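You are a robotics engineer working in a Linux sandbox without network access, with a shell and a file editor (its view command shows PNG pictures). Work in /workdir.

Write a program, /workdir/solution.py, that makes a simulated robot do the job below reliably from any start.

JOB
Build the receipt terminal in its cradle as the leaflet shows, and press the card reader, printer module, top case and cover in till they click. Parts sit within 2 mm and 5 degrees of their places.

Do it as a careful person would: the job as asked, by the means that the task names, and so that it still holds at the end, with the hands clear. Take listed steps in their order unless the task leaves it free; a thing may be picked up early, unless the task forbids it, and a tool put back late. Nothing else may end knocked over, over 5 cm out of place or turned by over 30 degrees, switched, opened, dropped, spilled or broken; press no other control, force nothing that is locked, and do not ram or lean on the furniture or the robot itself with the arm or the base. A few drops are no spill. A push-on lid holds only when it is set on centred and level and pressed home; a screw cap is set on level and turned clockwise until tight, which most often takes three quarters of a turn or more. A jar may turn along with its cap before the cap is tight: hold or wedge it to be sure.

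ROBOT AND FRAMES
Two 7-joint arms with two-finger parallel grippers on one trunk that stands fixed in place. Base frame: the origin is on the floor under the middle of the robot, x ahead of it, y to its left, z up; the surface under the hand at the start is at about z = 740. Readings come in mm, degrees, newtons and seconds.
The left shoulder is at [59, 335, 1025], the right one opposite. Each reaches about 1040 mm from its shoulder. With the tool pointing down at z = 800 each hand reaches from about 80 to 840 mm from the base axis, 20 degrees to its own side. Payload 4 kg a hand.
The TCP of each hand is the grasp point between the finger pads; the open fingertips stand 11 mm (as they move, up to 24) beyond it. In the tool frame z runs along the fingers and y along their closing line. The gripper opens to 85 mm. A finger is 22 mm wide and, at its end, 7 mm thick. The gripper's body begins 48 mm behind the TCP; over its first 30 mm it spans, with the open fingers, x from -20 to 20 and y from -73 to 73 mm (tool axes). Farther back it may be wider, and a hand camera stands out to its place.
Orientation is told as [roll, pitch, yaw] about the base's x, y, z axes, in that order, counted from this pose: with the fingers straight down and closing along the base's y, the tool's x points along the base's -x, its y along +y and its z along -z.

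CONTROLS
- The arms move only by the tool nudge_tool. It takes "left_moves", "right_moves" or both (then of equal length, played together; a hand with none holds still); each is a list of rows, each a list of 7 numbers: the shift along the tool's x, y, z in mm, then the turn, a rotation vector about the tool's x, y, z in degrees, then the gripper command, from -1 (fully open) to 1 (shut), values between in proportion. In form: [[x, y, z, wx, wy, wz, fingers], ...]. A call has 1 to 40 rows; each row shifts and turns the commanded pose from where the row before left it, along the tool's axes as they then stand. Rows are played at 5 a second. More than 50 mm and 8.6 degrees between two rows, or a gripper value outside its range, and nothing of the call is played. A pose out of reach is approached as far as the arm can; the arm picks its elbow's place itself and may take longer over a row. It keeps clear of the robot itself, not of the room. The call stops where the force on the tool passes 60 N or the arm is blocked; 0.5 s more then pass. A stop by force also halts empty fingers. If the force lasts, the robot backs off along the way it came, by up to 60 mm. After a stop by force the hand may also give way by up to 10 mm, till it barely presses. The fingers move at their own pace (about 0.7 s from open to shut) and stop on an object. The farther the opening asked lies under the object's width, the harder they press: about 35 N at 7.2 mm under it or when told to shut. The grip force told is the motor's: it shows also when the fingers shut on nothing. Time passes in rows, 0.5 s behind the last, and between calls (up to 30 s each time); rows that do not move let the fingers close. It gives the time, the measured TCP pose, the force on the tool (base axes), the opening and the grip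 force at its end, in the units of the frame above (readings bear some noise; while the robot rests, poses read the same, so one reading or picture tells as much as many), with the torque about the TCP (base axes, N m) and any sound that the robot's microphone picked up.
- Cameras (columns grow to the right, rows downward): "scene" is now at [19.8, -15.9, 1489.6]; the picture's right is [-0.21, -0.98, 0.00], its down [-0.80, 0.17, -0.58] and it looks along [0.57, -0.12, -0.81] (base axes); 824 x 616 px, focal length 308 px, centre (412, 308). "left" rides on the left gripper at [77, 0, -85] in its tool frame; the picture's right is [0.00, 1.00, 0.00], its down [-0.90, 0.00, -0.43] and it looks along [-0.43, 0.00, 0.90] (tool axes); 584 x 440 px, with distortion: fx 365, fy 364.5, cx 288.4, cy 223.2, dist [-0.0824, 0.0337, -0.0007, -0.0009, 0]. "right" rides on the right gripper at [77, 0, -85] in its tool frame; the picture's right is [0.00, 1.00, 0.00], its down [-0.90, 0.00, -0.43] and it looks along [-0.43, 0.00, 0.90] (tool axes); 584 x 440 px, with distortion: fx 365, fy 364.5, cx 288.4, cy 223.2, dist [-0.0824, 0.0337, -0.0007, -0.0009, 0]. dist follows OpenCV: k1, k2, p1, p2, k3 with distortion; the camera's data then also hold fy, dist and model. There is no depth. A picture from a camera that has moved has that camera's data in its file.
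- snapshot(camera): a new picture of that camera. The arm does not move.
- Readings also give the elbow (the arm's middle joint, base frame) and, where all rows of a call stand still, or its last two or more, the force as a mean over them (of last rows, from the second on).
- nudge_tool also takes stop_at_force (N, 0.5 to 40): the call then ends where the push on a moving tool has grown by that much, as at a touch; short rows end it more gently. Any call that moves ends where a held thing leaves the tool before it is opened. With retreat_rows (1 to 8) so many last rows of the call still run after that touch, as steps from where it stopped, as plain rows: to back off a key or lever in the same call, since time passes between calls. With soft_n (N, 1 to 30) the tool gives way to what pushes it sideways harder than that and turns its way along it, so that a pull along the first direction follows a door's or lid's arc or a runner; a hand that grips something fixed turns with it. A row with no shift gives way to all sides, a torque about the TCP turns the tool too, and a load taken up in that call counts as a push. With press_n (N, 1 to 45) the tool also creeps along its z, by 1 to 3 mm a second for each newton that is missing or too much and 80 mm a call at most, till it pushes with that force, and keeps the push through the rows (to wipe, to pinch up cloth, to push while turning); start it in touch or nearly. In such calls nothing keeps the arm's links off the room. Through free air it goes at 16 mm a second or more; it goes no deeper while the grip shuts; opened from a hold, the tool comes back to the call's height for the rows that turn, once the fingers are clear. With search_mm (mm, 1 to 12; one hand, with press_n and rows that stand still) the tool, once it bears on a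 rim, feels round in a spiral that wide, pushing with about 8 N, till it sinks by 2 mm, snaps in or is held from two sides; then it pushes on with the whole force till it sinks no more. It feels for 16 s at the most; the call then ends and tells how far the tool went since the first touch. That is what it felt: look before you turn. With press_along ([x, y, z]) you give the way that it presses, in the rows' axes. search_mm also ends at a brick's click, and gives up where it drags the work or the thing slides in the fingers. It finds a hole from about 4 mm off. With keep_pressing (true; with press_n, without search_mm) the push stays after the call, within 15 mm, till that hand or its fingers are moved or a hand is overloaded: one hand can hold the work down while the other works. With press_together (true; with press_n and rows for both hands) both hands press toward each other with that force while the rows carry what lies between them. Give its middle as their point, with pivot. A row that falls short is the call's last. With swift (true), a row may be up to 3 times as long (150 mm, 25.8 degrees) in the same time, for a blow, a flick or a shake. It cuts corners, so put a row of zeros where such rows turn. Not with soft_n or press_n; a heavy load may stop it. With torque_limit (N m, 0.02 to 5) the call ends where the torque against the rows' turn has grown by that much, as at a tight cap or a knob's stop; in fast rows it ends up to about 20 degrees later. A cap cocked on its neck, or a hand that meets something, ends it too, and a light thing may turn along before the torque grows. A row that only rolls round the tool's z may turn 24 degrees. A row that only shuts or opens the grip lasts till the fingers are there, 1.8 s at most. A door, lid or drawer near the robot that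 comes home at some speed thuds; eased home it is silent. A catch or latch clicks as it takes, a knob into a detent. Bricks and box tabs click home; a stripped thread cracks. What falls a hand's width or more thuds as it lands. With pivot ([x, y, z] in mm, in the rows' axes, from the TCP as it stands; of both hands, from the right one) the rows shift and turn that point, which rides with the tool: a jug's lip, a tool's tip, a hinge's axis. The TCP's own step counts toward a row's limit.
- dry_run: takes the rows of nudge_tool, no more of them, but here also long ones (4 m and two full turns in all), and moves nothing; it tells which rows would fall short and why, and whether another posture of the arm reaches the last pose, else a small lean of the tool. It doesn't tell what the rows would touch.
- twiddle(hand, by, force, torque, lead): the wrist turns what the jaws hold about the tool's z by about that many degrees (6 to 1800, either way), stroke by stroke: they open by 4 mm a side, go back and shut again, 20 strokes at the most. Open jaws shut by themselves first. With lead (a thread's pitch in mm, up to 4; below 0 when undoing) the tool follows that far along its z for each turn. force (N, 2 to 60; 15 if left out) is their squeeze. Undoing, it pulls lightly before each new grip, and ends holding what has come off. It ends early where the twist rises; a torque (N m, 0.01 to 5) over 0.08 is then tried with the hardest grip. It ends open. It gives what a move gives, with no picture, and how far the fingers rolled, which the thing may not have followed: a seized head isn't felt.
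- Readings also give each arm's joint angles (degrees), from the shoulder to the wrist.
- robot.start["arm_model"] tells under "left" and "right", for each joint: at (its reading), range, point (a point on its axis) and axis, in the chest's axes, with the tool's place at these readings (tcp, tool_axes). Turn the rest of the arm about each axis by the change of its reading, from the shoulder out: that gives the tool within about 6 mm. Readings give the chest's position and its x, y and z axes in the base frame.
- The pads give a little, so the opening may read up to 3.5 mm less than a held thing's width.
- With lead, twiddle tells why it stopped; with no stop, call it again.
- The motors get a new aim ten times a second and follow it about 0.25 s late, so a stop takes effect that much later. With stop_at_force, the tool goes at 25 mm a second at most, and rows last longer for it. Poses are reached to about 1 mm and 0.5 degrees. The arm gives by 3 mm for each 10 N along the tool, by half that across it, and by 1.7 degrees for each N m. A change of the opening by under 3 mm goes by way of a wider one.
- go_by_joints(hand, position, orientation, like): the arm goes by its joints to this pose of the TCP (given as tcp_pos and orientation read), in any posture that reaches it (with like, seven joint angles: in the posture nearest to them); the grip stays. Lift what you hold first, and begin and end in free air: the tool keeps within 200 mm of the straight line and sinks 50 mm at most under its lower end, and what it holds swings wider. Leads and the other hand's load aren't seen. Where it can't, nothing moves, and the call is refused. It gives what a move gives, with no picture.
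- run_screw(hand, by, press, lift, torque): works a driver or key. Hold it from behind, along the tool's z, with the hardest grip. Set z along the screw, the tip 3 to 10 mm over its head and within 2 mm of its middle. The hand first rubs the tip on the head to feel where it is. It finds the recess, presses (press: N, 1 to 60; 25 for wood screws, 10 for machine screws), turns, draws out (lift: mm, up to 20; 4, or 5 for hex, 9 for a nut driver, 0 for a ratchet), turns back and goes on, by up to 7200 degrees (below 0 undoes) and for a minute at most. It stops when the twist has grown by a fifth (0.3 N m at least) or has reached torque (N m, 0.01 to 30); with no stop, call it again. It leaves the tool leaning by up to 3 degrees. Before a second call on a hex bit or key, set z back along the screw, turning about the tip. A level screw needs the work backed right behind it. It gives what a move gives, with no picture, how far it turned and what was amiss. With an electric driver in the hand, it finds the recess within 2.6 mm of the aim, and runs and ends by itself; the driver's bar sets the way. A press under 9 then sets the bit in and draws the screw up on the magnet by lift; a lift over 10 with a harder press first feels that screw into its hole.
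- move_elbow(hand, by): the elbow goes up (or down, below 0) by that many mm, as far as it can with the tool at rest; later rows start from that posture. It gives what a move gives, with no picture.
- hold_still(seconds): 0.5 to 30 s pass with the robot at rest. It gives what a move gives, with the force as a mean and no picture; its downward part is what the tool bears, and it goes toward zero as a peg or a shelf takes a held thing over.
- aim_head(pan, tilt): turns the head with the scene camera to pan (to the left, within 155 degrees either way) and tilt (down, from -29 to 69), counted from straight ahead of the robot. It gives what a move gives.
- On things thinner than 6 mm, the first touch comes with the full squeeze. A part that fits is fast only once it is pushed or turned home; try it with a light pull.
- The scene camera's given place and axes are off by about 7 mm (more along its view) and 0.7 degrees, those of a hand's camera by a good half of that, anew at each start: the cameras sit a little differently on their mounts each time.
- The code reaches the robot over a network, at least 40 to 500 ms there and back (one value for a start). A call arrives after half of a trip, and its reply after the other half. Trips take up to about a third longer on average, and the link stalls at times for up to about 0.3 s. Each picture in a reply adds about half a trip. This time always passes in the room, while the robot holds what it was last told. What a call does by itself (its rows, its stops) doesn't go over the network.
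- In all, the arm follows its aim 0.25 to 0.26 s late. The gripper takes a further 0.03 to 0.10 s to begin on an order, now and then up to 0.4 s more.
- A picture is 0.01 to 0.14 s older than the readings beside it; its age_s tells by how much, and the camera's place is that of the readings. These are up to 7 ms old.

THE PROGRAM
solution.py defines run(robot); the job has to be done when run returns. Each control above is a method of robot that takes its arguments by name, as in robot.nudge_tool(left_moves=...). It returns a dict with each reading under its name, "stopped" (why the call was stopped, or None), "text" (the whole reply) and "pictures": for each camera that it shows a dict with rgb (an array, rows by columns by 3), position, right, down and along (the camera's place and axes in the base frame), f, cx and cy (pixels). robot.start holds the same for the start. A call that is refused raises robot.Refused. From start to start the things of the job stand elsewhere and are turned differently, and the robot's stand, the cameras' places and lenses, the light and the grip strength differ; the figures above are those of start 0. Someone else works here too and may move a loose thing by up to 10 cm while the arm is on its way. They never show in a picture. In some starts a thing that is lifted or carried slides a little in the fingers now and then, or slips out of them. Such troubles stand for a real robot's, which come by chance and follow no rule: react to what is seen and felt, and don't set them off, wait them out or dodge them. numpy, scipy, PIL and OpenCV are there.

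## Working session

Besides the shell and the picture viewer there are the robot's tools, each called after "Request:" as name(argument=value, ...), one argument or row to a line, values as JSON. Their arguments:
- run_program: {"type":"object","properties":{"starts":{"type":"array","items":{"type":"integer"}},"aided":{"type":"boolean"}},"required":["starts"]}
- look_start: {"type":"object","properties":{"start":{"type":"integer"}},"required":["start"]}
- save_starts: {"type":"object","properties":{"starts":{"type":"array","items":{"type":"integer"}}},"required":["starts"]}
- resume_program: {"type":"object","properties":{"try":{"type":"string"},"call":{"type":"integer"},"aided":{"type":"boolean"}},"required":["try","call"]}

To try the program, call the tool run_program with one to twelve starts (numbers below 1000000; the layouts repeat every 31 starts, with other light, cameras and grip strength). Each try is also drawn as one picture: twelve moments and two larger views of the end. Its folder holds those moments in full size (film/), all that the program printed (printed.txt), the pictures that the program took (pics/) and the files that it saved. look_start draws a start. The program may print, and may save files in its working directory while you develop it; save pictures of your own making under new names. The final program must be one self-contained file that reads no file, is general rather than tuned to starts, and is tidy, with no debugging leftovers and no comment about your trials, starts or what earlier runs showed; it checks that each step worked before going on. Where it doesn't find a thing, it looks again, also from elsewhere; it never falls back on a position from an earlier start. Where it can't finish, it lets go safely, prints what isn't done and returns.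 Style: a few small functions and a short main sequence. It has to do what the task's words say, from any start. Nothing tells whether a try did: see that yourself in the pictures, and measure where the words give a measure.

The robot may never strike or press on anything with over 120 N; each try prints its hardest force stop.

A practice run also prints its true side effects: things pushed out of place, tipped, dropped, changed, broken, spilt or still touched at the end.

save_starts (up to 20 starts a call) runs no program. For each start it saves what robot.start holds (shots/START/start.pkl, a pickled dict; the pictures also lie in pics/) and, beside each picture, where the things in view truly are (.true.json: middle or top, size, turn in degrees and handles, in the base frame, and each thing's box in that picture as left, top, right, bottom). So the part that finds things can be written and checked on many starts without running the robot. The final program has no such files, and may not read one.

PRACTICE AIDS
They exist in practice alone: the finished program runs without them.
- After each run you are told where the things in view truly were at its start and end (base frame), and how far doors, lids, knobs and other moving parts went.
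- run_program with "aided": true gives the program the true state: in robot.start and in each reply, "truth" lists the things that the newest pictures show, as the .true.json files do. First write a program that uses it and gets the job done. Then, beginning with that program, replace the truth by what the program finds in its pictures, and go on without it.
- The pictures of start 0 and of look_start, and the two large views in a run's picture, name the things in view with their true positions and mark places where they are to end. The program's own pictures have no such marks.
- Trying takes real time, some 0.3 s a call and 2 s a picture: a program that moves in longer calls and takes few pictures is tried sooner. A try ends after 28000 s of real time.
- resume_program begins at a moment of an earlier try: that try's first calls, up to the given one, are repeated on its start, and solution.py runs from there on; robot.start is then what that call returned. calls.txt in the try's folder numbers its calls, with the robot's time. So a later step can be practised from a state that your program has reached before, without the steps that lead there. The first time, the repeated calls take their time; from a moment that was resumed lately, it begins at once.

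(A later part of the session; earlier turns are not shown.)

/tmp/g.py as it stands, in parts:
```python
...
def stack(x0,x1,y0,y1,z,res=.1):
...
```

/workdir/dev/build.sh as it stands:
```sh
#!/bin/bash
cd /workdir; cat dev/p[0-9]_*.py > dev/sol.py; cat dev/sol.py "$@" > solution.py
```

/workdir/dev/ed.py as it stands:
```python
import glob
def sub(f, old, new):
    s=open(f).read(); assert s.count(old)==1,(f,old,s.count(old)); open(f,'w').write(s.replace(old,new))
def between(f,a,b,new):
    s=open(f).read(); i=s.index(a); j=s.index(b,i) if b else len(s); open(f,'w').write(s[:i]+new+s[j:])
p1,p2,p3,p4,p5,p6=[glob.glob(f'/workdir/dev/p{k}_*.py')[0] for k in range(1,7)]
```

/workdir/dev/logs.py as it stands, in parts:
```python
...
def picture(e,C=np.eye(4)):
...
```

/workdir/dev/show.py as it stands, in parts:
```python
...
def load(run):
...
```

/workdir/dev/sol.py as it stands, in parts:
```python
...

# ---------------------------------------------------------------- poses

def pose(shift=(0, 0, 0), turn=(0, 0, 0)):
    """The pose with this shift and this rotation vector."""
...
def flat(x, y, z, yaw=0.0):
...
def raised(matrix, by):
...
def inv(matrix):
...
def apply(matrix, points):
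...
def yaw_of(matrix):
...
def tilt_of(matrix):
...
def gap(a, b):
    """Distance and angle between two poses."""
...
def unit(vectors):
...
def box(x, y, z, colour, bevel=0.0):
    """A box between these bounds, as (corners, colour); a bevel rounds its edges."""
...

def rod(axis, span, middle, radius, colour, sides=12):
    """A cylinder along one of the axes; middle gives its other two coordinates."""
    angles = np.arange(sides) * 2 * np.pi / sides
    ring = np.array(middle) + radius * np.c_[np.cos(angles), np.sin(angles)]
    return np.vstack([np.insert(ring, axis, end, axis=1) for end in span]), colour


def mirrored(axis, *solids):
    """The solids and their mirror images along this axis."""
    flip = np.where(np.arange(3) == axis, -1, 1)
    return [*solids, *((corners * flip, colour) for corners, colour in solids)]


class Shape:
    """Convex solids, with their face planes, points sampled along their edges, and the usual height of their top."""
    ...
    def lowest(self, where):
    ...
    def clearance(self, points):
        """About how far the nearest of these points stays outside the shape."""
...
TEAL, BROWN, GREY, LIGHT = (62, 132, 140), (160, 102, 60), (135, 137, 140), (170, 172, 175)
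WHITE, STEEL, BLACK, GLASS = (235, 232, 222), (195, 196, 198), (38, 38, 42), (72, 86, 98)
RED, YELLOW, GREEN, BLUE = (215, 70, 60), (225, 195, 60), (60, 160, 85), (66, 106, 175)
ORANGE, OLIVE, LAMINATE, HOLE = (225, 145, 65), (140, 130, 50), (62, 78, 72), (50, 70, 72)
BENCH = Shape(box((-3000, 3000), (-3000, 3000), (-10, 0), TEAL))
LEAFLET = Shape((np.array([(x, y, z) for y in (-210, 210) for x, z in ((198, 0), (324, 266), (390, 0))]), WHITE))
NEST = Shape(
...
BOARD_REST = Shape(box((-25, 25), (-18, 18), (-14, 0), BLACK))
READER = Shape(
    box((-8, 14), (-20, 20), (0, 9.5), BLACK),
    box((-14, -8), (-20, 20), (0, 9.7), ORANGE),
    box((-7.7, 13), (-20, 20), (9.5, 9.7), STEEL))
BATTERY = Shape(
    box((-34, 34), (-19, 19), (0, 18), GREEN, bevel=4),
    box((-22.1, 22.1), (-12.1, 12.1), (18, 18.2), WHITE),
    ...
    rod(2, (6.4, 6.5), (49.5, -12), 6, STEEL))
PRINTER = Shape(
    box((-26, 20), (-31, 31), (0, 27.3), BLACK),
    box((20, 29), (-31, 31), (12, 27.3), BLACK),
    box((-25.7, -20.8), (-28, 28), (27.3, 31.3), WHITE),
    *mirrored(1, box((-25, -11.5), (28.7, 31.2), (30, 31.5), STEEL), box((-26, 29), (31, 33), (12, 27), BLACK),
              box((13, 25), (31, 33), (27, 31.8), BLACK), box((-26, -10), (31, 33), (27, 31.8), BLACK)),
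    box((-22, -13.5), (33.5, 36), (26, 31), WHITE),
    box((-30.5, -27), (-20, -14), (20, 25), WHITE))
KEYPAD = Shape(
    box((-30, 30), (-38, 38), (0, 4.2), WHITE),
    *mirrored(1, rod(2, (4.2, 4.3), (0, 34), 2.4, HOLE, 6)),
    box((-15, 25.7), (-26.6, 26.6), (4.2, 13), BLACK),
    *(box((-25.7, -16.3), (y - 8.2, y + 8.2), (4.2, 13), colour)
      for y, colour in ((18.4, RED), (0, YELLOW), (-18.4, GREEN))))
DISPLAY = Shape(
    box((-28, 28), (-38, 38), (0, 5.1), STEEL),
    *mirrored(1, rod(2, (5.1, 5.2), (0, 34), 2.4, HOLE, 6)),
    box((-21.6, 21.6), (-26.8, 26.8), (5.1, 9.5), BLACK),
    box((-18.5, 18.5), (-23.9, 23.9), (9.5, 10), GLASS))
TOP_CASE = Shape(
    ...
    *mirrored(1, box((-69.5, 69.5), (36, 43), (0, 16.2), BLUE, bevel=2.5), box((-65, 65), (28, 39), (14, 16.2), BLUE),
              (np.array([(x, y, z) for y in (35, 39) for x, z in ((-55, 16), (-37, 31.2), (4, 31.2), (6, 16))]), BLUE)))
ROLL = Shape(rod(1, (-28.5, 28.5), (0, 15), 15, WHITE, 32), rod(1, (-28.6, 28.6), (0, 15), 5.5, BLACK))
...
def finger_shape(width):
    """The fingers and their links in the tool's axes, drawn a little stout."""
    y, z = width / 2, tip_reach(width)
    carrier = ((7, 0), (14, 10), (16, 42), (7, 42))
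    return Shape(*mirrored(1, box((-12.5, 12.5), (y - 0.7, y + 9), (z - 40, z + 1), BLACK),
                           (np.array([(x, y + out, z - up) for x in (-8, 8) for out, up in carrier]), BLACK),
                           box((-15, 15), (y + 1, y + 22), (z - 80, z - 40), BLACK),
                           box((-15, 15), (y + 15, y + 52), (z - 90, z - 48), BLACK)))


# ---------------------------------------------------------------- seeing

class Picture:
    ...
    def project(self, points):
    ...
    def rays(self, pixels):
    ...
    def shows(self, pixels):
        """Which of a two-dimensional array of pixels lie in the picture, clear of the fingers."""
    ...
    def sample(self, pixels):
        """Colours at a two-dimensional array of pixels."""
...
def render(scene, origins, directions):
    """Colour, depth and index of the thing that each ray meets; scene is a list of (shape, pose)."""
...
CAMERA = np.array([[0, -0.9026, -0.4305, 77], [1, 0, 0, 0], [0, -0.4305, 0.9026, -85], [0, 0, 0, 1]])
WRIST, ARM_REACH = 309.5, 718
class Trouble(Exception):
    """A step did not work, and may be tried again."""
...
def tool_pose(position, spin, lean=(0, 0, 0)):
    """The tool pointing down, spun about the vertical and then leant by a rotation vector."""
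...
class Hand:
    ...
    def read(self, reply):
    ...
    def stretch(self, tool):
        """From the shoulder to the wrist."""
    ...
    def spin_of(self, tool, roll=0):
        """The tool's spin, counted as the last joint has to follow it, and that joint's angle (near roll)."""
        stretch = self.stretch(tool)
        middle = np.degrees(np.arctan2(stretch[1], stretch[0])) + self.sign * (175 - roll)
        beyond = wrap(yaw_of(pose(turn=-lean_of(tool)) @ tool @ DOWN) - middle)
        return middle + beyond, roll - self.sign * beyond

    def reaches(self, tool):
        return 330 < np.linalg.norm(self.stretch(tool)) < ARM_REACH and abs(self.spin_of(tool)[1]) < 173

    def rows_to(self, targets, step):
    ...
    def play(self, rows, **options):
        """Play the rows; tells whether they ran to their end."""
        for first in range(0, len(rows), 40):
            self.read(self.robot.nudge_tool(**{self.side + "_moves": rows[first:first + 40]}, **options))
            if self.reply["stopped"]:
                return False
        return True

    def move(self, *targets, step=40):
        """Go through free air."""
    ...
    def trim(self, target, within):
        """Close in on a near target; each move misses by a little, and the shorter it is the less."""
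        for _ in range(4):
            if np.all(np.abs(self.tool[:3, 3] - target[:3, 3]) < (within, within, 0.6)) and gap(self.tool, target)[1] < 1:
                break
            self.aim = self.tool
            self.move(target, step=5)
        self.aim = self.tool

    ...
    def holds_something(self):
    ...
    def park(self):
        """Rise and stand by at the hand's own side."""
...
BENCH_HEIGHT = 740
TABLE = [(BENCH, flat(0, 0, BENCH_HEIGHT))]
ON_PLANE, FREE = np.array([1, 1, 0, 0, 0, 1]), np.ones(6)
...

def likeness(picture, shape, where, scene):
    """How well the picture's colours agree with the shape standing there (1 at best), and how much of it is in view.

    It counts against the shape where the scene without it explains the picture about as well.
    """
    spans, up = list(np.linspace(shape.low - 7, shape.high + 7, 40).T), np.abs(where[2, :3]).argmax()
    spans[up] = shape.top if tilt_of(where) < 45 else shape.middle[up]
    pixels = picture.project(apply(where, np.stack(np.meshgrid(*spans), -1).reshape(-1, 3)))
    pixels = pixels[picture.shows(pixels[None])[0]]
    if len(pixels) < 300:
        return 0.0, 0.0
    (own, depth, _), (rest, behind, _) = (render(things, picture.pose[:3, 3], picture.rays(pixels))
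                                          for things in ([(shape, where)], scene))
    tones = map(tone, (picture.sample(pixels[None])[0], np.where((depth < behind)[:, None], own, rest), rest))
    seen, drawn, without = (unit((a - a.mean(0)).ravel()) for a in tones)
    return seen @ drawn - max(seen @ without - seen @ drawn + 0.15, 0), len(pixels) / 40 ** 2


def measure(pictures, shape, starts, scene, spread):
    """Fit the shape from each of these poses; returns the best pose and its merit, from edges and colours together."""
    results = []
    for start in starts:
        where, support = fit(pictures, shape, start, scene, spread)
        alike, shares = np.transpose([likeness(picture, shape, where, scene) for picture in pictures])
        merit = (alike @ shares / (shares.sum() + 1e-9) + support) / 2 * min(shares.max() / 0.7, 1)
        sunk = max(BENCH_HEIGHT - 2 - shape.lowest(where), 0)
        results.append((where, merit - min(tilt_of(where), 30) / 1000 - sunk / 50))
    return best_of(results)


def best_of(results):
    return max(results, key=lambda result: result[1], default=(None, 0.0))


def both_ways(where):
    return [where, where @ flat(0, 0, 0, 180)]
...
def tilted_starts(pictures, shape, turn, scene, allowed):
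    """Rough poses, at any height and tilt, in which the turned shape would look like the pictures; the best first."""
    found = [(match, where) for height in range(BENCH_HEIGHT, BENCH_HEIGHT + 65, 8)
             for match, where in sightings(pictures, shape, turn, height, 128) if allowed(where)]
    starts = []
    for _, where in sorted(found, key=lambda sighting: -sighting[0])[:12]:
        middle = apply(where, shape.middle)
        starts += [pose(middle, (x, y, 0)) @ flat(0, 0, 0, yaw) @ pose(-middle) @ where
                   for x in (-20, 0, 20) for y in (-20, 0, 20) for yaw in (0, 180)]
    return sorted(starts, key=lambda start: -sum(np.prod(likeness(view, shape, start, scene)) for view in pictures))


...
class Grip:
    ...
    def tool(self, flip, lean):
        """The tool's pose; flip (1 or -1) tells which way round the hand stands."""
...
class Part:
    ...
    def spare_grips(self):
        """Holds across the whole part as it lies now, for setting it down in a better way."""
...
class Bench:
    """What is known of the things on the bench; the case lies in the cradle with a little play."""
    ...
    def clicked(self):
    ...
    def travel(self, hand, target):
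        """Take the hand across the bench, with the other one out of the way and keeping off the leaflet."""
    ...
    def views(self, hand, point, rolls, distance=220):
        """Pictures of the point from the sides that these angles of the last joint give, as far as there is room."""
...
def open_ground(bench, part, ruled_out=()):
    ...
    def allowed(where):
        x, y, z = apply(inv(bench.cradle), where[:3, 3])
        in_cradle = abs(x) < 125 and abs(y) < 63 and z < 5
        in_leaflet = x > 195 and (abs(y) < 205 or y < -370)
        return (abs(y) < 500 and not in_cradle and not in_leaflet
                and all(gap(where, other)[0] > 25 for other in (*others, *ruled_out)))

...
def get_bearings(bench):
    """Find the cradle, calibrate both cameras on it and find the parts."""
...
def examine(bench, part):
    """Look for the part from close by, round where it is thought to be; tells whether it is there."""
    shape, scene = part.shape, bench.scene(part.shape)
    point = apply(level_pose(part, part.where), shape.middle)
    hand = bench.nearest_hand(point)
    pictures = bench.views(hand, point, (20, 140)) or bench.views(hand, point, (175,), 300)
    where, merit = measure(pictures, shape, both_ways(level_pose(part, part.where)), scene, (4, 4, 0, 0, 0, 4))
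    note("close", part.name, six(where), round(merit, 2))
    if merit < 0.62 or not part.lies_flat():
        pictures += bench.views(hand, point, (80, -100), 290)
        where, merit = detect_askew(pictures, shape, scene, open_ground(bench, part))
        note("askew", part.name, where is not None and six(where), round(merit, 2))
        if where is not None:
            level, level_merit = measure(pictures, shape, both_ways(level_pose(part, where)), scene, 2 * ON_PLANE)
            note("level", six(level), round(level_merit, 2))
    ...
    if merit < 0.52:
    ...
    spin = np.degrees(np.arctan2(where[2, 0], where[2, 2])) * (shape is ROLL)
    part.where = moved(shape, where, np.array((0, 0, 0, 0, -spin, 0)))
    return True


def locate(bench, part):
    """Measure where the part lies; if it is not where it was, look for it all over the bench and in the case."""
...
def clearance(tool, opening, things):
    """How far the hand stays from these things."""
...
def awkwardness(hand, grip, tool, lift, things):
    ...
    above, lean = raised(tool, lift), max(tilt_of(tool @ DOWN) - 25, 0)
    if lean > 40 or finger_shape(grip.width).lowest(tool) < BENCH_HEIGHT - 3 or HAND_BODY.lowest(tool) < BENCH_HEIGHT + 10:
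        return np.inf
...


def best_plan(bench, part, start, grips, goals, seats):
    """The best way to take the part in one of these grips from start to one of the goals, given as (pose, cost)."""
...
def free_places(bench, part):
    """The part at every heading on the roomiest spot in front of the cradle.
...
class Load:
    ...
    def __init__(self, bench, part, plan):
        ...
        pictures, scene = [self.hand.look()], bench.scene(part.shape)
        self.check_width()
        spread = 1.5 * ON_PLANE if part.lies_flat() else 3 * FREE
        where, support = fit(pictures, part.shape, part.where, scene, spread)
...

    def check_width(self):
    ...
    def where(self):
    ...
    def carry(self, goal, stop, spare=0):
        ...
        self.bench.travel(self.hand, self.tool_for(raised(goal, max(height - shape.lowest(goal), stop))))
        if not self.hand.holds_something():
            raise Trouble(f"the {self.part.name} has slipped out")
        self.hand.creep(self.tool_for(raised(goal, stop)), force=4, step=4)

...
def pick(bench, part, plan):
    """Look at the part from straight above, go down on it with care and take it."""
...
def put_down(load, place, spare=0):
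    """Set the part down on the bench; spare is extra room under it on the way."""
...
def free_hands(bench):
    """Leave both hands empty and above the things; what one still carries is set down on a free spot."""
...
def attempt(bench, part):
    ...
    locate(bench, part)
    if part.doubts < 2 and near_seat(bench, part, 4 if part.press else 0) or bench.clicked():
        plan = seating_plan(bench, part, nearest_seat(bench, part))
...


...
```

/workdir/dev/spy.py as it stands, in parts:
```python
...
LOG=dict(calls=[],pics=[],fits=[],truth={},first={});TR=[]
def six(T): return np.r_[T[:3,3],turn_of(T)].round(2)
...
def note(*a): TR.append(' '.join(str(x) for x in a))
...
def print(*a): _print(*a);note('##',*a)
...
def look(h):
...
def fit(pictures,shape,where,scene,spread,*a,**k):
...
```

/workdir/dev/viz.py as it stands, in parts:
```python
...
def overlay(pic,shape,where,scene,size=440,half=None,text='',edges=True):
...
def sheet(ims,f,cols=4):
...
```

```bash
cd /workdir; PYTHONPATH=dev python - <<'P'
from ed import *
sub(p3,"""        return 330 < np.linalg.norm(self.stretch(tool)) < ARM_REACH and abs(self.spin_of(tool)[1]) < 173
""","""        stretch = self.stretch(tool)
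        return 330 < np.linalg.norm(stretch) < ARM_REACH and stretch[0] > 150 and abs(self.spin_of(tool)[1]) < 173
""")
sub(p3,"""            if self.reply["stopped"]:
                return False
""","""            if self.load and "left the tool" in str(self.reply["stopped"]):
                raise Trouble(f"the {self.load.part.name} has slipped out")
            if self.reply["stopped"]:
                return False
""")
sub(p3,"""            if np.all(np.abs(self.tool[:3, 3] - target[:3, 3]) < (within, within, 0.6)) and gap(self.tool, target)[1] < 1:
                break
""","""            near = np.all(np.abs(self.tool[:3, 3] - target[:3, 3]) < (within, within, 0.6))
            if near and gap(self.tool, target)[1] < 1 or np.linalg.norm(self.reply[self.side + "_force"]) > 6:
                break
""")
sub(p5,"lean > 40 or","lean > 30 or")
sub(p5,"0, 0, 0, 0, -spin, 0","0, 0, 0, 0, spin, 0")
sub(p5,"""        x, y, z = apply(inv(bench.cradle), where[:3, 3])
        in_cradle = abs(x) < 125 and abs(y) < 63 and z < 5
""","""        x, y, _ = apply(inv(bench.cradle) @ where, part.shape.middle)
        in_cradle = abs(x) < 118 and abs(y) < 52 and part.shape.lowest(where) < BENCH_HEIGHT + 5
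""")
sub(p6,"""4 if part.press else 0) or bench.clicked():""","""4 if part.press else 0) or part.press and bench.clicked():""")
sub(p6,"""        if not self.hand.holds_something():
            raise Trouble(f"the {self.part.name} has slipped out")
""","""        self.check_width()
""")
P
grep -h "did not\|w .*left the tool" runs/013_start51/trace.txt | head -3; grep -B6 -m1 "display is not in" runs/013_start51/trace.txt | cut -c1-150
bash dev/build.sh dev/spy.py dev/drop.py
cat > /tmp/m.py <<'P'
import sys,os; os.environ['OMP_NUM_THREADS']='1';os.environ['OPENBLAS_NUM_THREADS']='1';sys.path.insert(0,'/workdir/dev')
from show import *
N={'READER':'card reader','BATTERY':'green battery','BOARD':'main board','PRINTER':'terminal printer module','KEYPAD':'keypad','DISPLAY':'display','TOP_CASE':'top case','ROLL':'small paper roll','COVER':'printer cover'}
def true_mid(L,f):
    for k in f['pics']:
        for t in L['pics'][k]['truth'] or []:
            if t['name']==N[f['shape']]: return np.array(t['centre'])
def parts(picture,shape,where,scene):
    spans, up = list(np.linspace(shape.low - 7, shape.high + 7, 40).T), np.abs(where[2, :3]).argmax()
    spans[up] = shape.top if tilt_of(where) < 45 else shape.middle[up]
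    pixels = picture.project(apply(where, np.stack(np.meshgrid(*spans), -1).reshape(-1, 3)))
    pixels = pixels[picture.shows(pixels[None])[0]]
    if len(pixels)<300: return [np.nan]*2
    (own, depth, _), (rest, behind, _) = (render(things, picture.pose[:3, 3], picture.rays(pixels)) for things in ([(shape, where)], scene))
    tones = map(tone, (picture.sample(pixels[None])[0], np.where((depth < behind)[:, None], own, rest), rest))
    seen, drawn, without = (unit((a - a.mean(0)).ravel()) for a in tones)
    return seen@drawn,seen@without
if __name__=='__main__':
  for r in sys.argv[1:]:
    L=load(r);last=None
    for k,f in enumerate(L.get('askew',[])):
        if f['where'] is None: continue
        scene=[(getattr(sol,a),b) for a,b in f['scene']];sh=getattr(sol,f['shape']);P=[picture(L['pics'][k],L['pics'][k]['C']) for k in f['pics']]
        t=true_mid(L,f);m=apply(f['where'],sh.middle);d=np.linalg.norm(m-t) if t is not None else 999
        if last is not None and np.linalg.norm(last-m)<4: continue
        last=m;a=np.nanmean([parts(p,sh,f['where'],scene) for p in P],0);s=fit(P,sh,f['where'],scene,.3*FREE)[1]
        print(r[-4:],k,f['shape'][:5],'TRUE ' if d<7 else 'false',f"tilt {tilt_of(f['where']):.0f} m {f['merit']:.2f} drawn {a[0]:.2f} null {a[1]:.2f} sup {s:.2f}")
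P
python /tmp/m.py 015_start6 015_start18 015_start11 015_start9 014_start11 014_start6 2>/dev/null | sort -k4,4 -k3,3
```

```text
287 r 4 688.9 11.6 825.7 | 0.5 3.0 179.9 F 1.1 -0.4 -0.5 w 67.4 stopped in row 4 (right hand): the held thing left the tool; the commanded pose is now the measured one 
228 r 8 stop_a=8 708.3 -133.0 755.2 | 0.3 -2.8 -10.0 F 0.5 0.2 0.7 w 85.2  
229 r 1 708.2 -130.9 755.4 | -0.2 -3.0 -10.0 F -0.2 0.2 0.0 w 85.2  
230 r 1 708.2 -132.1 755.2 | -0.1 -3.4 -9.5 F -1.1 -0.9 -0.3 w 85.2  
231 r 1 708.5 -131.1 755.5 | 0.3 -2.8 -10.0 F -1.1 -0.8 0.1 w 85.2  
232 r 1 709.2 -131.4 757.2 | 0.1 -2.9 -10.0 F 0.7 -1.3 2.8 w 68.8  
234 pic 47 right [ 709.2 -131.4  757.2] F [0.01, -0.8, 2.47]
## Starting again: the display is not in the fingers.
art6 1 BATTE TRUE  tilt 7 m 0.82 drawn 0.81 null 0.14 sup 0.83
rt18 1 BATTE TRUE  tilt 7 m 0.84 drawn 0.81 null 0.15 sup 0.87
art6 2 BOARD TRUE  tilt 15 m 0.78 drawn 0.80 null 0.32 sup 0.79
rt18 3 BOARD TRUE  tilt 3 m 0.74 drawn 0.65 null 0.10 sup 0.82
rt18 5 BOARD TRUE  tilt 3 m 0.73 drawn 0.66 null 0.10 sup 0.81
art6 5 DISPL TRUE  tilt 1 m 0.85 drawn 0.83 null 0.17 sup 0.86
art6 6 DISPL TRUE  tilt 6 m 0.81 drawn 0.78 null 0.25 sup 0.85
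art6 7 DISPL TRUE  tilt 1 m 0.83 drawn 0.84 null -0.00 sup 0.82
art6 8 DISPL TRUE  tilt 0 m 0.85 drawn 0.84 null 0.00 sup 0.86
rt18 8 DISPL TRUE  tilt 1 m 0.89 drawn 0.85 null 0.00 sup 0.94
art6 4 KEYPA TRUE  tilt 5 m 0.81 drawn 0.82 null 0.38 sup 0.82
rt18 7 KEYPA TRUE  tilt 6 m 0.84 drawn 0.81 null 0.27 sup 0.87
art6 3 PRINT TRUE  tilt 5 m 0.55 drawn 0.69 null 0.54 sup 0.58
rt18 6 PRINT TRUE  tilt 42 m 0.53 drawn 0.64 null 0.14 sup 0.59
art6 0 READE TRUE  tilt 1 m 0.82 drawn 0.74 null 0.27 sup 0.90
art6 6 READE TRUE  tilt 12 m 0.76 drawn 0.62 null -0.03 sup 0.92
rt11 0 READE TRUE  tilt 0 m 0.84 drawn 0.74 null 0.19 sup 0.94
rt18 0 READE TRUE  tilt 13 m 0.87 drawn 0.81 null 0.10 sup 0.96
art6 11 ROLL TRUE  tilt 142 m 0.91 drawn 0.92 null 0.09 sup 0.96
art6 9 TOP_C TRUE  tilt 9 m 0.82 drawn 0.81 null 0.47 sup 0.85
rt11 1 BATTE false tilt 5 m 0.49 drawn 0.71 null 0.85 sup 0.58
rt11 2 BATTE false tilt 19 m 0.45 drawn 0.75 null 0.83 sup 0.41
rt11 3 BATTE false tilt 11 m 0.49 drawn 0.72 null 0.83 sup 0.54
rt11 4 BATTE false tilt 4 m 0.41 drawn 0.42 null -0.00 sup 0.40
rt11 5 BATTE false tilt 24 m 0.25 drawn 0.23 null 0.00 sup 0.36
rt18 2 BATTE false tilt 178 m 0.46 drawn 0.59 null 0.78 sup 0.88
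rt18 4 BOARD false tilt 106 m 0.12 drawn 0.49 null 0.84 sup 0.34
rt18 10 DISPL false tilt 175 m 0.58 drawn 0.51 null 0.48 sup 0.85
rt18 11 DISPL false tilt 178 m 0.70 drawn 0.80 null -0.00 sup 0.63
rt18 12 DISPL false tilt 175 m 0.68 drawn 0.79 null -0.00 sup 0.64
rt18 13 DISPL false tilt 175 m 0.71 drawn 0.81 null -0.00 sup 0.68
rt18 14 DISPL false tilt 174 m 0.71 drawn 0.81 null 0.00 sup 0.66
rt18 9 DISPL false tilt 178 m 0.67 drawn 0.74 null 0.80 sup 0.79
art6 0 READE false tilt 61 m 0.77 drawn 0.76 null 0.12 sup 0.74
art9 0 READE false tilt 172 m 0.66 drawn 0.83 null 0.85 sup 0.80
art9 1 READE false tilt 173 m 0.69 drawn 0.84 null 0.85 sup 0.86
art9 10 READE false tilt 175 m 0.69 drawn 0.85 null 0.87 sup 0.80
art9 3 READE false tilt 176 m 0.74 drawn 0.86 null 0.88 sup 0.86
art9 4 READE false tilt 179 m 0.71 drawn 0.82 null 0.86 sup 0.63
art9 6 READE false tilt 177 m 0.69 drawn 0.85 null 0.87 sup 0.67
art9 9 READE false tilt 174 m 0.72 drawn 0.85 null 0.86 sup 0.87
rt11 0 READE false tilt 177 m 0.72 drawn 0.81 null 0.86 sup 0.81
rt11 10 READE false tilt 178 m 0.77 drawn 0.87 null 0.88 sup 0.93
```

```bash
cd /workdir; cat > /tmp/o.py <<'P'
import sys; sys.path.insert(0,'/workdir/dev')
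from show import *
ims=[]
for a in sys.argv[1:]:
    r,k=a.split(':');L=load(r);f=L['askew'][int(k)];scene=[(getattr(sol,a),b) for a,b in f['scene']];sh=getattr(sol,f['shape']);P=[picture(L['pics'][k],L['pics'][k]['C']) for k in f['pics']]
    W,m=measure(P,sh,[f['where']],scene,FREE);print(m,six(W))
    for p in P: p.rgb=255*(p.rgb/255)**.6
    ims+=[overlay(p,sh,W,scene,480,None,'',True) for p in P]
sheet(ims,'/workdir/v/a.png',4)
P
python /tmp/o.py 015_start6:3 015_start18:6
```

```text
0.596560751936965 [768.12  59.89 758.97  -0.04  -3.46   0.44]
0.5959250064970676 [641.76 -83.25 763.13  42.02 -12.46  13.43]
```

View /workdir/v/a.png

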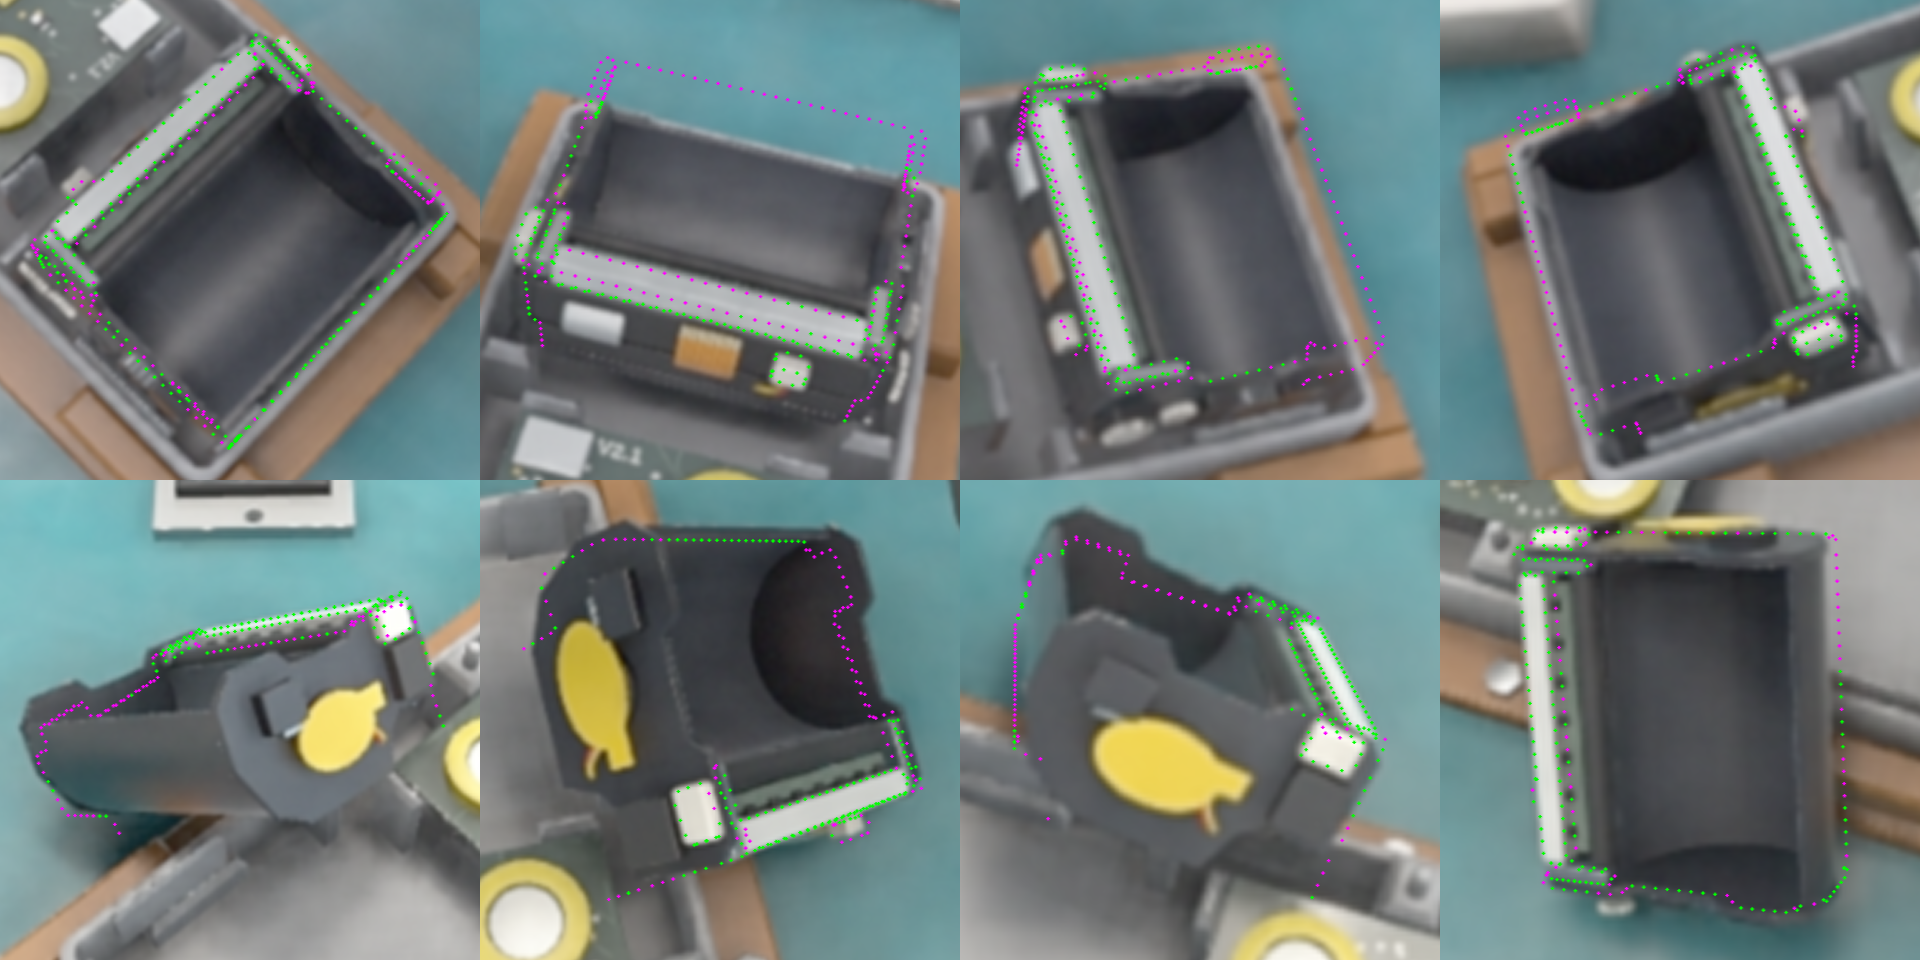

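```bash
cd /workdir; cat > dev/x_side.py <<'P'

def main(robot):
    b=Bench(robot);get_bearings(b);part=b.parts[3];locate(b,part)
    spot=free_places(b,part)[0][:3,3];note('spot',spot)
    plan=best_plan(b,part,part.where,part.grips,[(flat(*spot,y),0) for y in (45,135,225,315)],False)
    put_down(pick(b,part,plan),plan.goal);locate(b,part);LOG['where']=part.where
    point=apply(part.where,part.shape.middle);h=b.hands[0];h.opening=85
    b.views(h,point,(80,-100),200)
    for az in range(0,360,45):
        a=np.radians(az+yaw_of(part.where));side=np.array([np.cos(a),np.sin(a),0])
        for h,lean in itertools.product(b.hands,(42,30)):
            t=tool_pose((0,0,0),np.degrees(a)+180,lean*np.cross((0,0,1),side));t[:3,3]=point-apply(t@CAMERA,(0,0,175))
            if h.reaches(t) and abs(h.spin_of(t)[1])<150 and clearance(t,85,b.scene()[1:])>10:
                try:
                    h.opening=85;b.travel(h,raised(t,70));h.move(t,step=20);h.look();note('view',az,lean);h.move(raised(t,70),step=20)
                except Trouble as e: note(e)
                break
    for h in b.hands: h.park()
P
bash dev/build.sh dev/spy.py dev/x_side.py
```

```text
(no output)
```

Request:
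run_program(
  starts=[20],
  aided=true,
)

```text
start 20: the program ran to its end; ended at 164 s after 73 calls; force stops 0; side effects: none; picture: runs/017_start20/film.png
truly, at the start (base frame, mm): green battery middle [597.0, 308.0, 749.0], turned -73.0 degrees; main board middle [581.0, 133.0, 757.0], turned -73.0 degrees; keypad middle [569.0, -129.0, 746.0], turned 173.0 degrees; display middle [709.0, -132.0, 745.0], turned -100.0 degrees; small paper roll middle [696.0, 356.0, 755.0], turned 36.0 degrees; card reader middle [531.0, -16.0, 745.0], turned 99.0 degrees; terminal printer module middle [708.0, 215.0, 756.0], turned 171.0 degrees; top case middle [631.0, -305.0, 756.0], turned -79.0 degrees; printer cover middle [806.0, -156.0, 757.0], turned -79.0 degrees; board rest middle [581.0, 133.0, 747.0], turned 15.0 degrees; bottom case middle [695.0, 10.0, 765.0], turned -90.0 degrees; roll rest middle [800.0, 280.0, 744.0], turned 0.0 degrees
truly, at the end (base frame, mm): green battery middle [597.0, 308.0, 749.0], turned -73.0 degrees; main board middle [581.0, 133.0, 757.0], turned -73.0 degrees; keypad middle [569.0, -129.0, 746.0], turned 173.0 degrees; display middle [709.0, -132.0, 745.0], turned -100.0 degrees; small paper roll middle [696.0, 356.0, 755.0], turned 36.0 degrees; card reader middle [531.0, -16.0, 745.0], turned 99.0 degrees; terminal printer module middle [792.0, 212.0, 756.0], turned 170.0 degrees; top case middle [631.0, -305.0, 756.0], turned -79.0 degrees; printer cover middle [806.0, -156.0, 757.0], turned -79.0 degrees; roll rest middle [800.0, 280.0, 744.0], turned 0.0 degrees; board rest middle [581.0, 133.0, 747.0], turned 15.0 degrees; bottom case middle [695.0, 10.0, 765.0], turned -90.0 degrees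; terminal leaflet middle [990.0, 63.0, 873.0], turned -87.0 degrees; yellow display cloth middle [915.0, 465.0, 754.0]; module nest middle [655.0, -525.0, 750.0], turned -86.0 degrees
Traceback (most recent call last):
  File "solution.py", line 1368, in run
    try: main(Spy(robot))
         ~~~~^^^^^^^^^^^^
  File "solution.py", line 1376, in main
    put_down(pick(b,part,plan),plan.goal);locate(b,part);LOG['where']=part.where
             ~~~~^^^^^^^^^^^^^
  File "solution.py", line 1121, in pick
    raise Trouble(f"the {part.name} is not where it was")
<run_path>.Trouble: the printer module is not where it was
```

```bash
cd /workdir; python - <<'P'
s=open('dev/x_side.py').read()
s=s.replace("""part=b.parts[3];locate(b,part)
    spot=free_places(b,part)[0][:3,3];note('spot',spot)
    plan=best_plan(b,part,part.where,part.grips,[(flat(*spot,y),0) for y in (45,135,225,315)],False)
    put_down(pick(b,part,plan),plan.goal);locate(b,part);LOG['where']=part.where
""","""part=b.parts[3]
    for k in range(4):
        try:
            free_hands(b);locate(b,part)
            spot=free_places(b,part)[0][:3,3];note('spot',spot)
            plan=best_plan(b,part,part.where,[*part.grips,*part.spare_grips()],[(flat(*spot,y),0) for y in (45,135,225,315)],False)
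            put_down(pick(b,part,plan),plan.goal);break
        except Trouble as e: note(e)
    locate(b,part);LOG['where']=part.where
""")
open('dev/x_side.py','w').write(s)
P
bash dev/build.sh dev/spy.py dev/x_side.py
```

```text
(no output)
```

Request:
run_program(
  starts=[20],
  aided=true,
)

```text
start 20: the program ran to its end; ended at 399 s after 172 calls; force stops 0; side effects: none; picture: runs/018_start20/film.png
truly, at the start (base frame, mm): green battery middle [597.0, 308.0, 749.0], turned -73.0 degrees; main board middle [581.0, 133.0, 757.0], turned -73.0 degrees; keypad middle [569.0, -129.0, 746.0], turned 173.0 degrees; display middle [709.0, -132.0, 745.0], turned -100.0 degrees; small paper roll middle [696.0, 356.0, 755.0], turned 36.0 degrees; card reader middle [531.0, -16.0, 745.0], turned 99.0 degrees; terminal printer module middle [708.0, 215.0, 756.0], turned 171.0 degrees; top case middle [631.0, -305.0, 756.0], turned -79.0 degrees; printer cover middle [806.0, -156.0, 757.0], turned -79.0 degrees; board rest middle [581.0, 133.0, 747.0], turned 15.0 degrees; bottom case middle [695.0, 10.0, 765.0], turned -90.0 degrees; roll rest middle [800.0, 280.0, 744.0], turned 0.0 degrees
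truly, at the end (base frame, mm): green battery middle [597.0, 308.0, 749.0], turned -73.0 degrees; main board middle [581.0, 133.0, 757.0], turned -73.0 degrees; keypad middle [569.0, -129.0, 746.0], turned 173.0 degrees; display middle [709.0, -132.0, 745.0], turned -100.0 degrees; small paper roll middle [696.0, 356.0, 755.0], turned 36.0 degrees; card reader middle [531.0, -16.0, 745.0], turned 99.0 degrees; terminal printer module middle [446.0, -91.0, 756.0], turned 45.0 degrees; top case middle [631.0, -305.0, 756.0], turned -79.0 degrees; printer cover middle [806.0, -156.0, 757.0], turned -79.0 degrees; module nest middle [655.0, -525.0, 750.0], turned -86.0 degrees
```

```bash
cd /workdir; grep -B1 "^view\|did not" runs/018*/trace.txt | grep -v "^--" | cut -c1-100 | paste - -; cat > /tmp/s.py <<'P'
import sys; sys.path.insert(0,'/workdir/dev')
from show import *
L=load('018');W=L['where'];print(six(W));tr=open(glob.glob('/workdir/runs/018*/trace.txt')[0]).read().split('\n')
V={int(l.split()[1]):int(tr[i-1].split()[2]) for i,l in enumerate(tr) if l.startswith('view')}
PIC={a:picture(L['pics'][k],L['pics'][k]['C']) for a,k in V.items()};PIC['top']=picture(L['pics'][min(V.values())-1],L['pics'][min(V.values())-1]['C'])
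def rect(p,f,us,vs,k=10):
    u,v=np.meshgrid(np.arange(us[0],us[1],np.sign(us[1]-us[0])/k),np.arange(vs[0],vs[1],np.sign(vs[1]-vs[0])/k))
    im=(255*(p.sample(p.project(apply(W,np.stack(np.broadcast_arrays(*f(u,v)),-1))))/255)**.6).astype(np.uint8).copy()
    for g in range(-40,50,10):
        a=int(abs(g-us[0])*k);b=int(abs(g-vs[0])*k)
        if min(us)<g<max(us): im[::4,a]=(255,0,0);cv2.putText(im,str(g),(a+2,14),0,.5,(255,255,0),1)
        if min(vs)<g<max(vs): im[b,::4]=(255,0,0);cv2.putText(im,str(g),(2,b-2),0,.5,(255,255,0),1)
    return im
if __name__=='__main__':
    ims=[]
    for a,f in ((90,lambda u,v:(u,33,v)),(270,lambda u,v:(u,-33,v)),(180,lambda u,v:(-26,u,v)),(0,lambda u,v:(28,u,v))):
        if a in PIC: ims.append(rect(PIC[a],f,(-45,45),(45,-5)))
    sheet(ims,'/workdir/v/a.png',2)
P
python /tmp/s.py
```

```text
132 pic 35 right [411.9 -57.2 810.4] F [0.29, 0.32, 0.03]	view 0 42
138 pic 36 left [409.5 -92.2 819.8] F [-0.37, -0.03, -0.16]	view 45 30
143 pic 37 left [ 412.9 -126.   810.2] F [-0.36, 0.05, -0.16]	view 90 42
149 pic 38 right [ 444.8 -138.8  811.3] F [0.18, -0.02, 0.47]	view 135 42
154 pic 39 right [ 479.  -126.3  811.9] F [0.08, -0.13, -0.13]	view 180 42
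159 pic 40 right [492.4 -90.9 810.2] F [0.01, 0.39, -0.24]	view 225 42
165 pic 41 left [477.4 -58.7 811.9] F [0.06, 0.05, -0.25]	view 270 42
170 pic 42 left [445.7 -44.4 811.3] F [-0.03, -0.07, 0.1]	view 315 42
[445.41 -90.41 740.     0.     0.   135.37]
```

View /workdir/v/a.png

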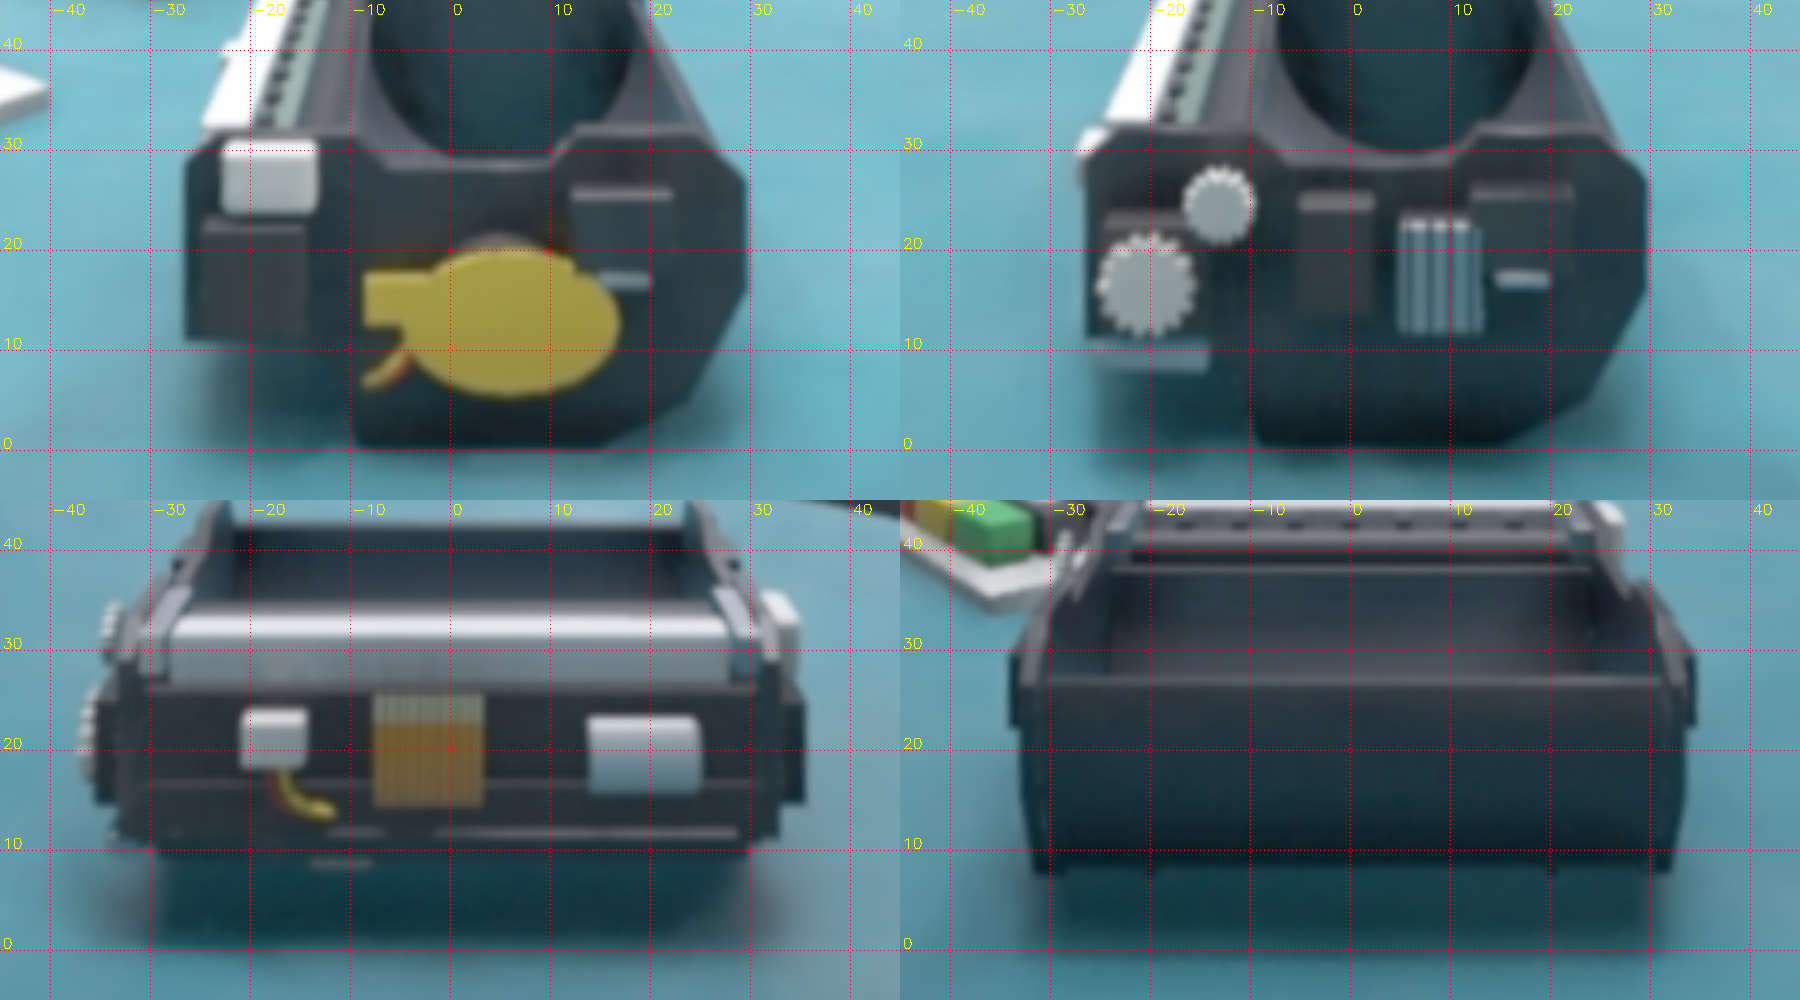

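```bash
cd /workdir; PYTHONPATH=dev python - <<'P'
from ed import *
between(p1,"def rod(","def mirrored",'''def prism(axis, span, outline, colour):
    """A convex outline drawn out along one of the axes; the outline gives the other two coordinates."""
    return np.vstack([np.insert(np.array(outline, float), axis, end, axis=1) for end in span]), colour


def rod(axis, span, middle, radius, colour, sides=12):
    angles = np.arange(sides) * 2 * np.pi / sides
    return prism(axis, span, np.add(middle, np.multiply(radius, np.c_[np.cos(angles), np.sin(angles)])), colour)


''')
sub(p1,"Shape((np.array([(x, y, z) for y in (-210, 210) for x, z in ((198, 0), (324, 266), (390, 0))]), WHITE))","Shape(prism(1, (-210, 210), ((198, 0), (324, 266), (390, 0)), WHITE))")
sub(p1,"(np.array([(x, y, z) for y in (35, 39) for x, z in ((-55, 16), (-37, 31.2), (4, 31.2), (6, 16))]), BLUE)","prism(1, (35, 39), ((-55, 16), (-37, 31.2), (4, 31.2), (6, 16)), BLUE)")
between(p2,"    carrier = (","# ------",'''    return Shape(*mirrored(1, box((-12.5, 12.5), (y - 0.7, y + 9), (z - 40, z + 1), BLACK),
                           prism(0, (-8, 8), np.add((y, z), ((7, 0), (14, -10), (16, -42), (7, -42))), BLACK),
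                           box((-15, 15), (y + 1, y + 22), (z - 80, z - 40), BLACK),
                           box((-15, 15), (y + 15, y + 52), (z - 90, z - 48), BLACK)))


''')
between(p1,"PRINTER = Shape(","KEYPAD = ",'''PRINTER = Shape(
    box((-26, -9), (-31, 31), (11, 26.8), BLACK),
    box((26.5, 28.8), (-31, 31), (16, 26.8), BLACK),
    prism(1, (-31, 31), ((-11, 11), (-7, 11), (3, 3.5), (14, 3.5), (14, 1), (-7, 1)), BLACK),
    prism(1, (-31, 31), ((14, 1), (14, 3.5), (26.5, 16), (28.8, 16), (23.5, 5.5)), BLACK),
    box((-25.7, -20.8), (-28, 28), (26.8, 31.3), STEEL),
    *mirrored(1, box((-25, -11.5), (28.7, 31), (29.5, 31.5), GREY),
              box((-24.5, -14.5), (33, 35.5), (12, 23), BLACK), box((12, 22), (33, 35.5), (18, 26.5), BLACK),
              prism(1, (31, 33), ((-26.5, 11), (-26.5, 28.5), (-24, 31.5), (-9.5, 31.5), (-6.5, 28), (-9, 11)), BLACK),
              prism(1, (31, 33), ((-12, 11), (-9, 28), (29.4, 28), (29.4, 16), (24, 5), (15, 0), (-9, 0)), BLACK),
              prism(1, (31, 33), ((10, 28), (12.5, 31.5), (24.5, 31.5), (28.5, 28)), BLACK)),
    box((-22, -13.5), (33, 36), (25, 31), WHITE),
    rod(1, (33, 34.2), (6, 13.3), (11, 7.3), YELLOW),
    rod(1, (-37, -35.5), (-20, 18), 4.8, WHITE),
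    rod(1, (-36, -33), (-13, 25.7), 3.6, WHITE),
    box((-29.5, -26), (-20.5, -14), (19.5, 25), WHITE),
    box((-26.8, -26), (-7.5, 3.3), (15, 24), BROWN),
    box((-27.5, -26), (14, 25), (16.5, 24), STEEL))
''')
between(p1,"READER = Shape(","BATTERY = ",'''READER = Shape(
    box((-8, 14), (-20, 20), (0, 9.5), BLACK),
    box((-14, -8), (-20, 20), (0, 0.4), BLACK),
    box((-14, -8), (-20, 20), (0.4, 9.7), ORANGE),
    box((-7.7, 13), (-20, 20), (9.5, 9.7), STEEL))
''')
between(p4,"def likeness","def best_of",'''def likeness(picture, shape, where, scene):
    """How well the picture's colours agree with the shape standing there (1 at best), by how much that is better
    than with the scene alone, and what share of the shape is in view."""
    spans, up = list(np.linspace(shape.low - 7, shape.high + 7, 40).T), np.abs(where[2, :3]).argmax()
    spans[up] = shape.top if tilt_of(where) < 45 else shape.middle[up]
    pixels = picture.project(apply(where, np.stack(np.meshgrid(*spans), -1).reshape(-1, 3)))
    pixels = pixels[picture.shows(pixels[None])[0]]
    if len(pixels) < 300:
        return 0.0, 0.0, 0.0
    (own, depth, _), (rest, behind, _) = (render(things, picture.pose[:3, 3], picture.rays(pixels))
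                                          for things in ([(shape, where)], scene))
    tones = map(tone, (picture.sample(pixels[None])[0], np.where((depth < behind)[:, None], own, rest), rest))
    seen, drawn, without = (unit((a - a.mean(0)).ravel()) for a in tones)
    return seen @ drawn, seen @ drawn - max(seen @ without, 0), len(pixels) / 40 ** 2


def mean_likeness(pictures, shape, where, scene):
    """The same over several pictures, with the share of the one that shows most."""
    alike, gain, shares = np.transpose([likeness(picture, shape, where, scene) for picture in pictures])
    return *np.array([alike, gain]) @ shares / (shares.sum() + 1e-9), shares.max()


def measure(pictures, shape, starts, scene, spread):
    """Fit the shape from each of these poses; returns the best pose and its merit, from edges and colours together."""
    results = []
    for start in starts:
        where, support = fit(pictures, shape, start, scene, spread)
        alike, gain, share = mean_likeness(pictures, shape, where, scene)
        merit = (alike + support) / 2 * np.clip(gain / 0.12, 0, 1) * min(share / 0.7, 1)
        sunk = max(BENCH_HEIGHT - 2 - shape.lowest(where), 0)
        results.append((where, merit - min(tilt_of(where), 30) / 1000 - sunk / 50))
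    return best_of(results)


''')
sub(p4,"-sum(np.prod(likeness(view, shape, start, scene)) for view in pictures))","-np.prod(mean_likeness(pictures, shape, start, scene)[1:]))")
P
bash dev/build.sh dev/spy.py dev/drop.py; cat > /tmp/s2.py <<'P'
exec(open('/tmp/s.py').read().split("if __name__")[0])
P=[PIC[a] for a in (0,90,135,180,225,270,315,'top')];sc=TABLE
W2,m=measure(P,PRINTER,[W],sc,FREE);print(six(inv(W)@W2),m,PRINTER.top,PRINTER.low,PRINTER.high,len(PRINTER.planes),mean_likeness(P,PRINTER,W2,sc))
for p in P: p.rgb=255*(p.rgb/255)**.7
sheet([overlay(p,PRINTER,W2,sc,480) for p in P],'/workdir/v/a.png',4)
P
python /tmp/s2.py
```

```text
[445.41 -90.41 740.     0.     0.   135.37]
[ 0.21  0.04  0.23 -0.09 -0.41 -0.07] 0.7373410274366907 11.0 [-29.5 -37.    0. ] [29.4 36.  31.5] 180 (np.float64(0.7501285596744338), np.float64(0.7501284851686278), np.float64(1.0))
```

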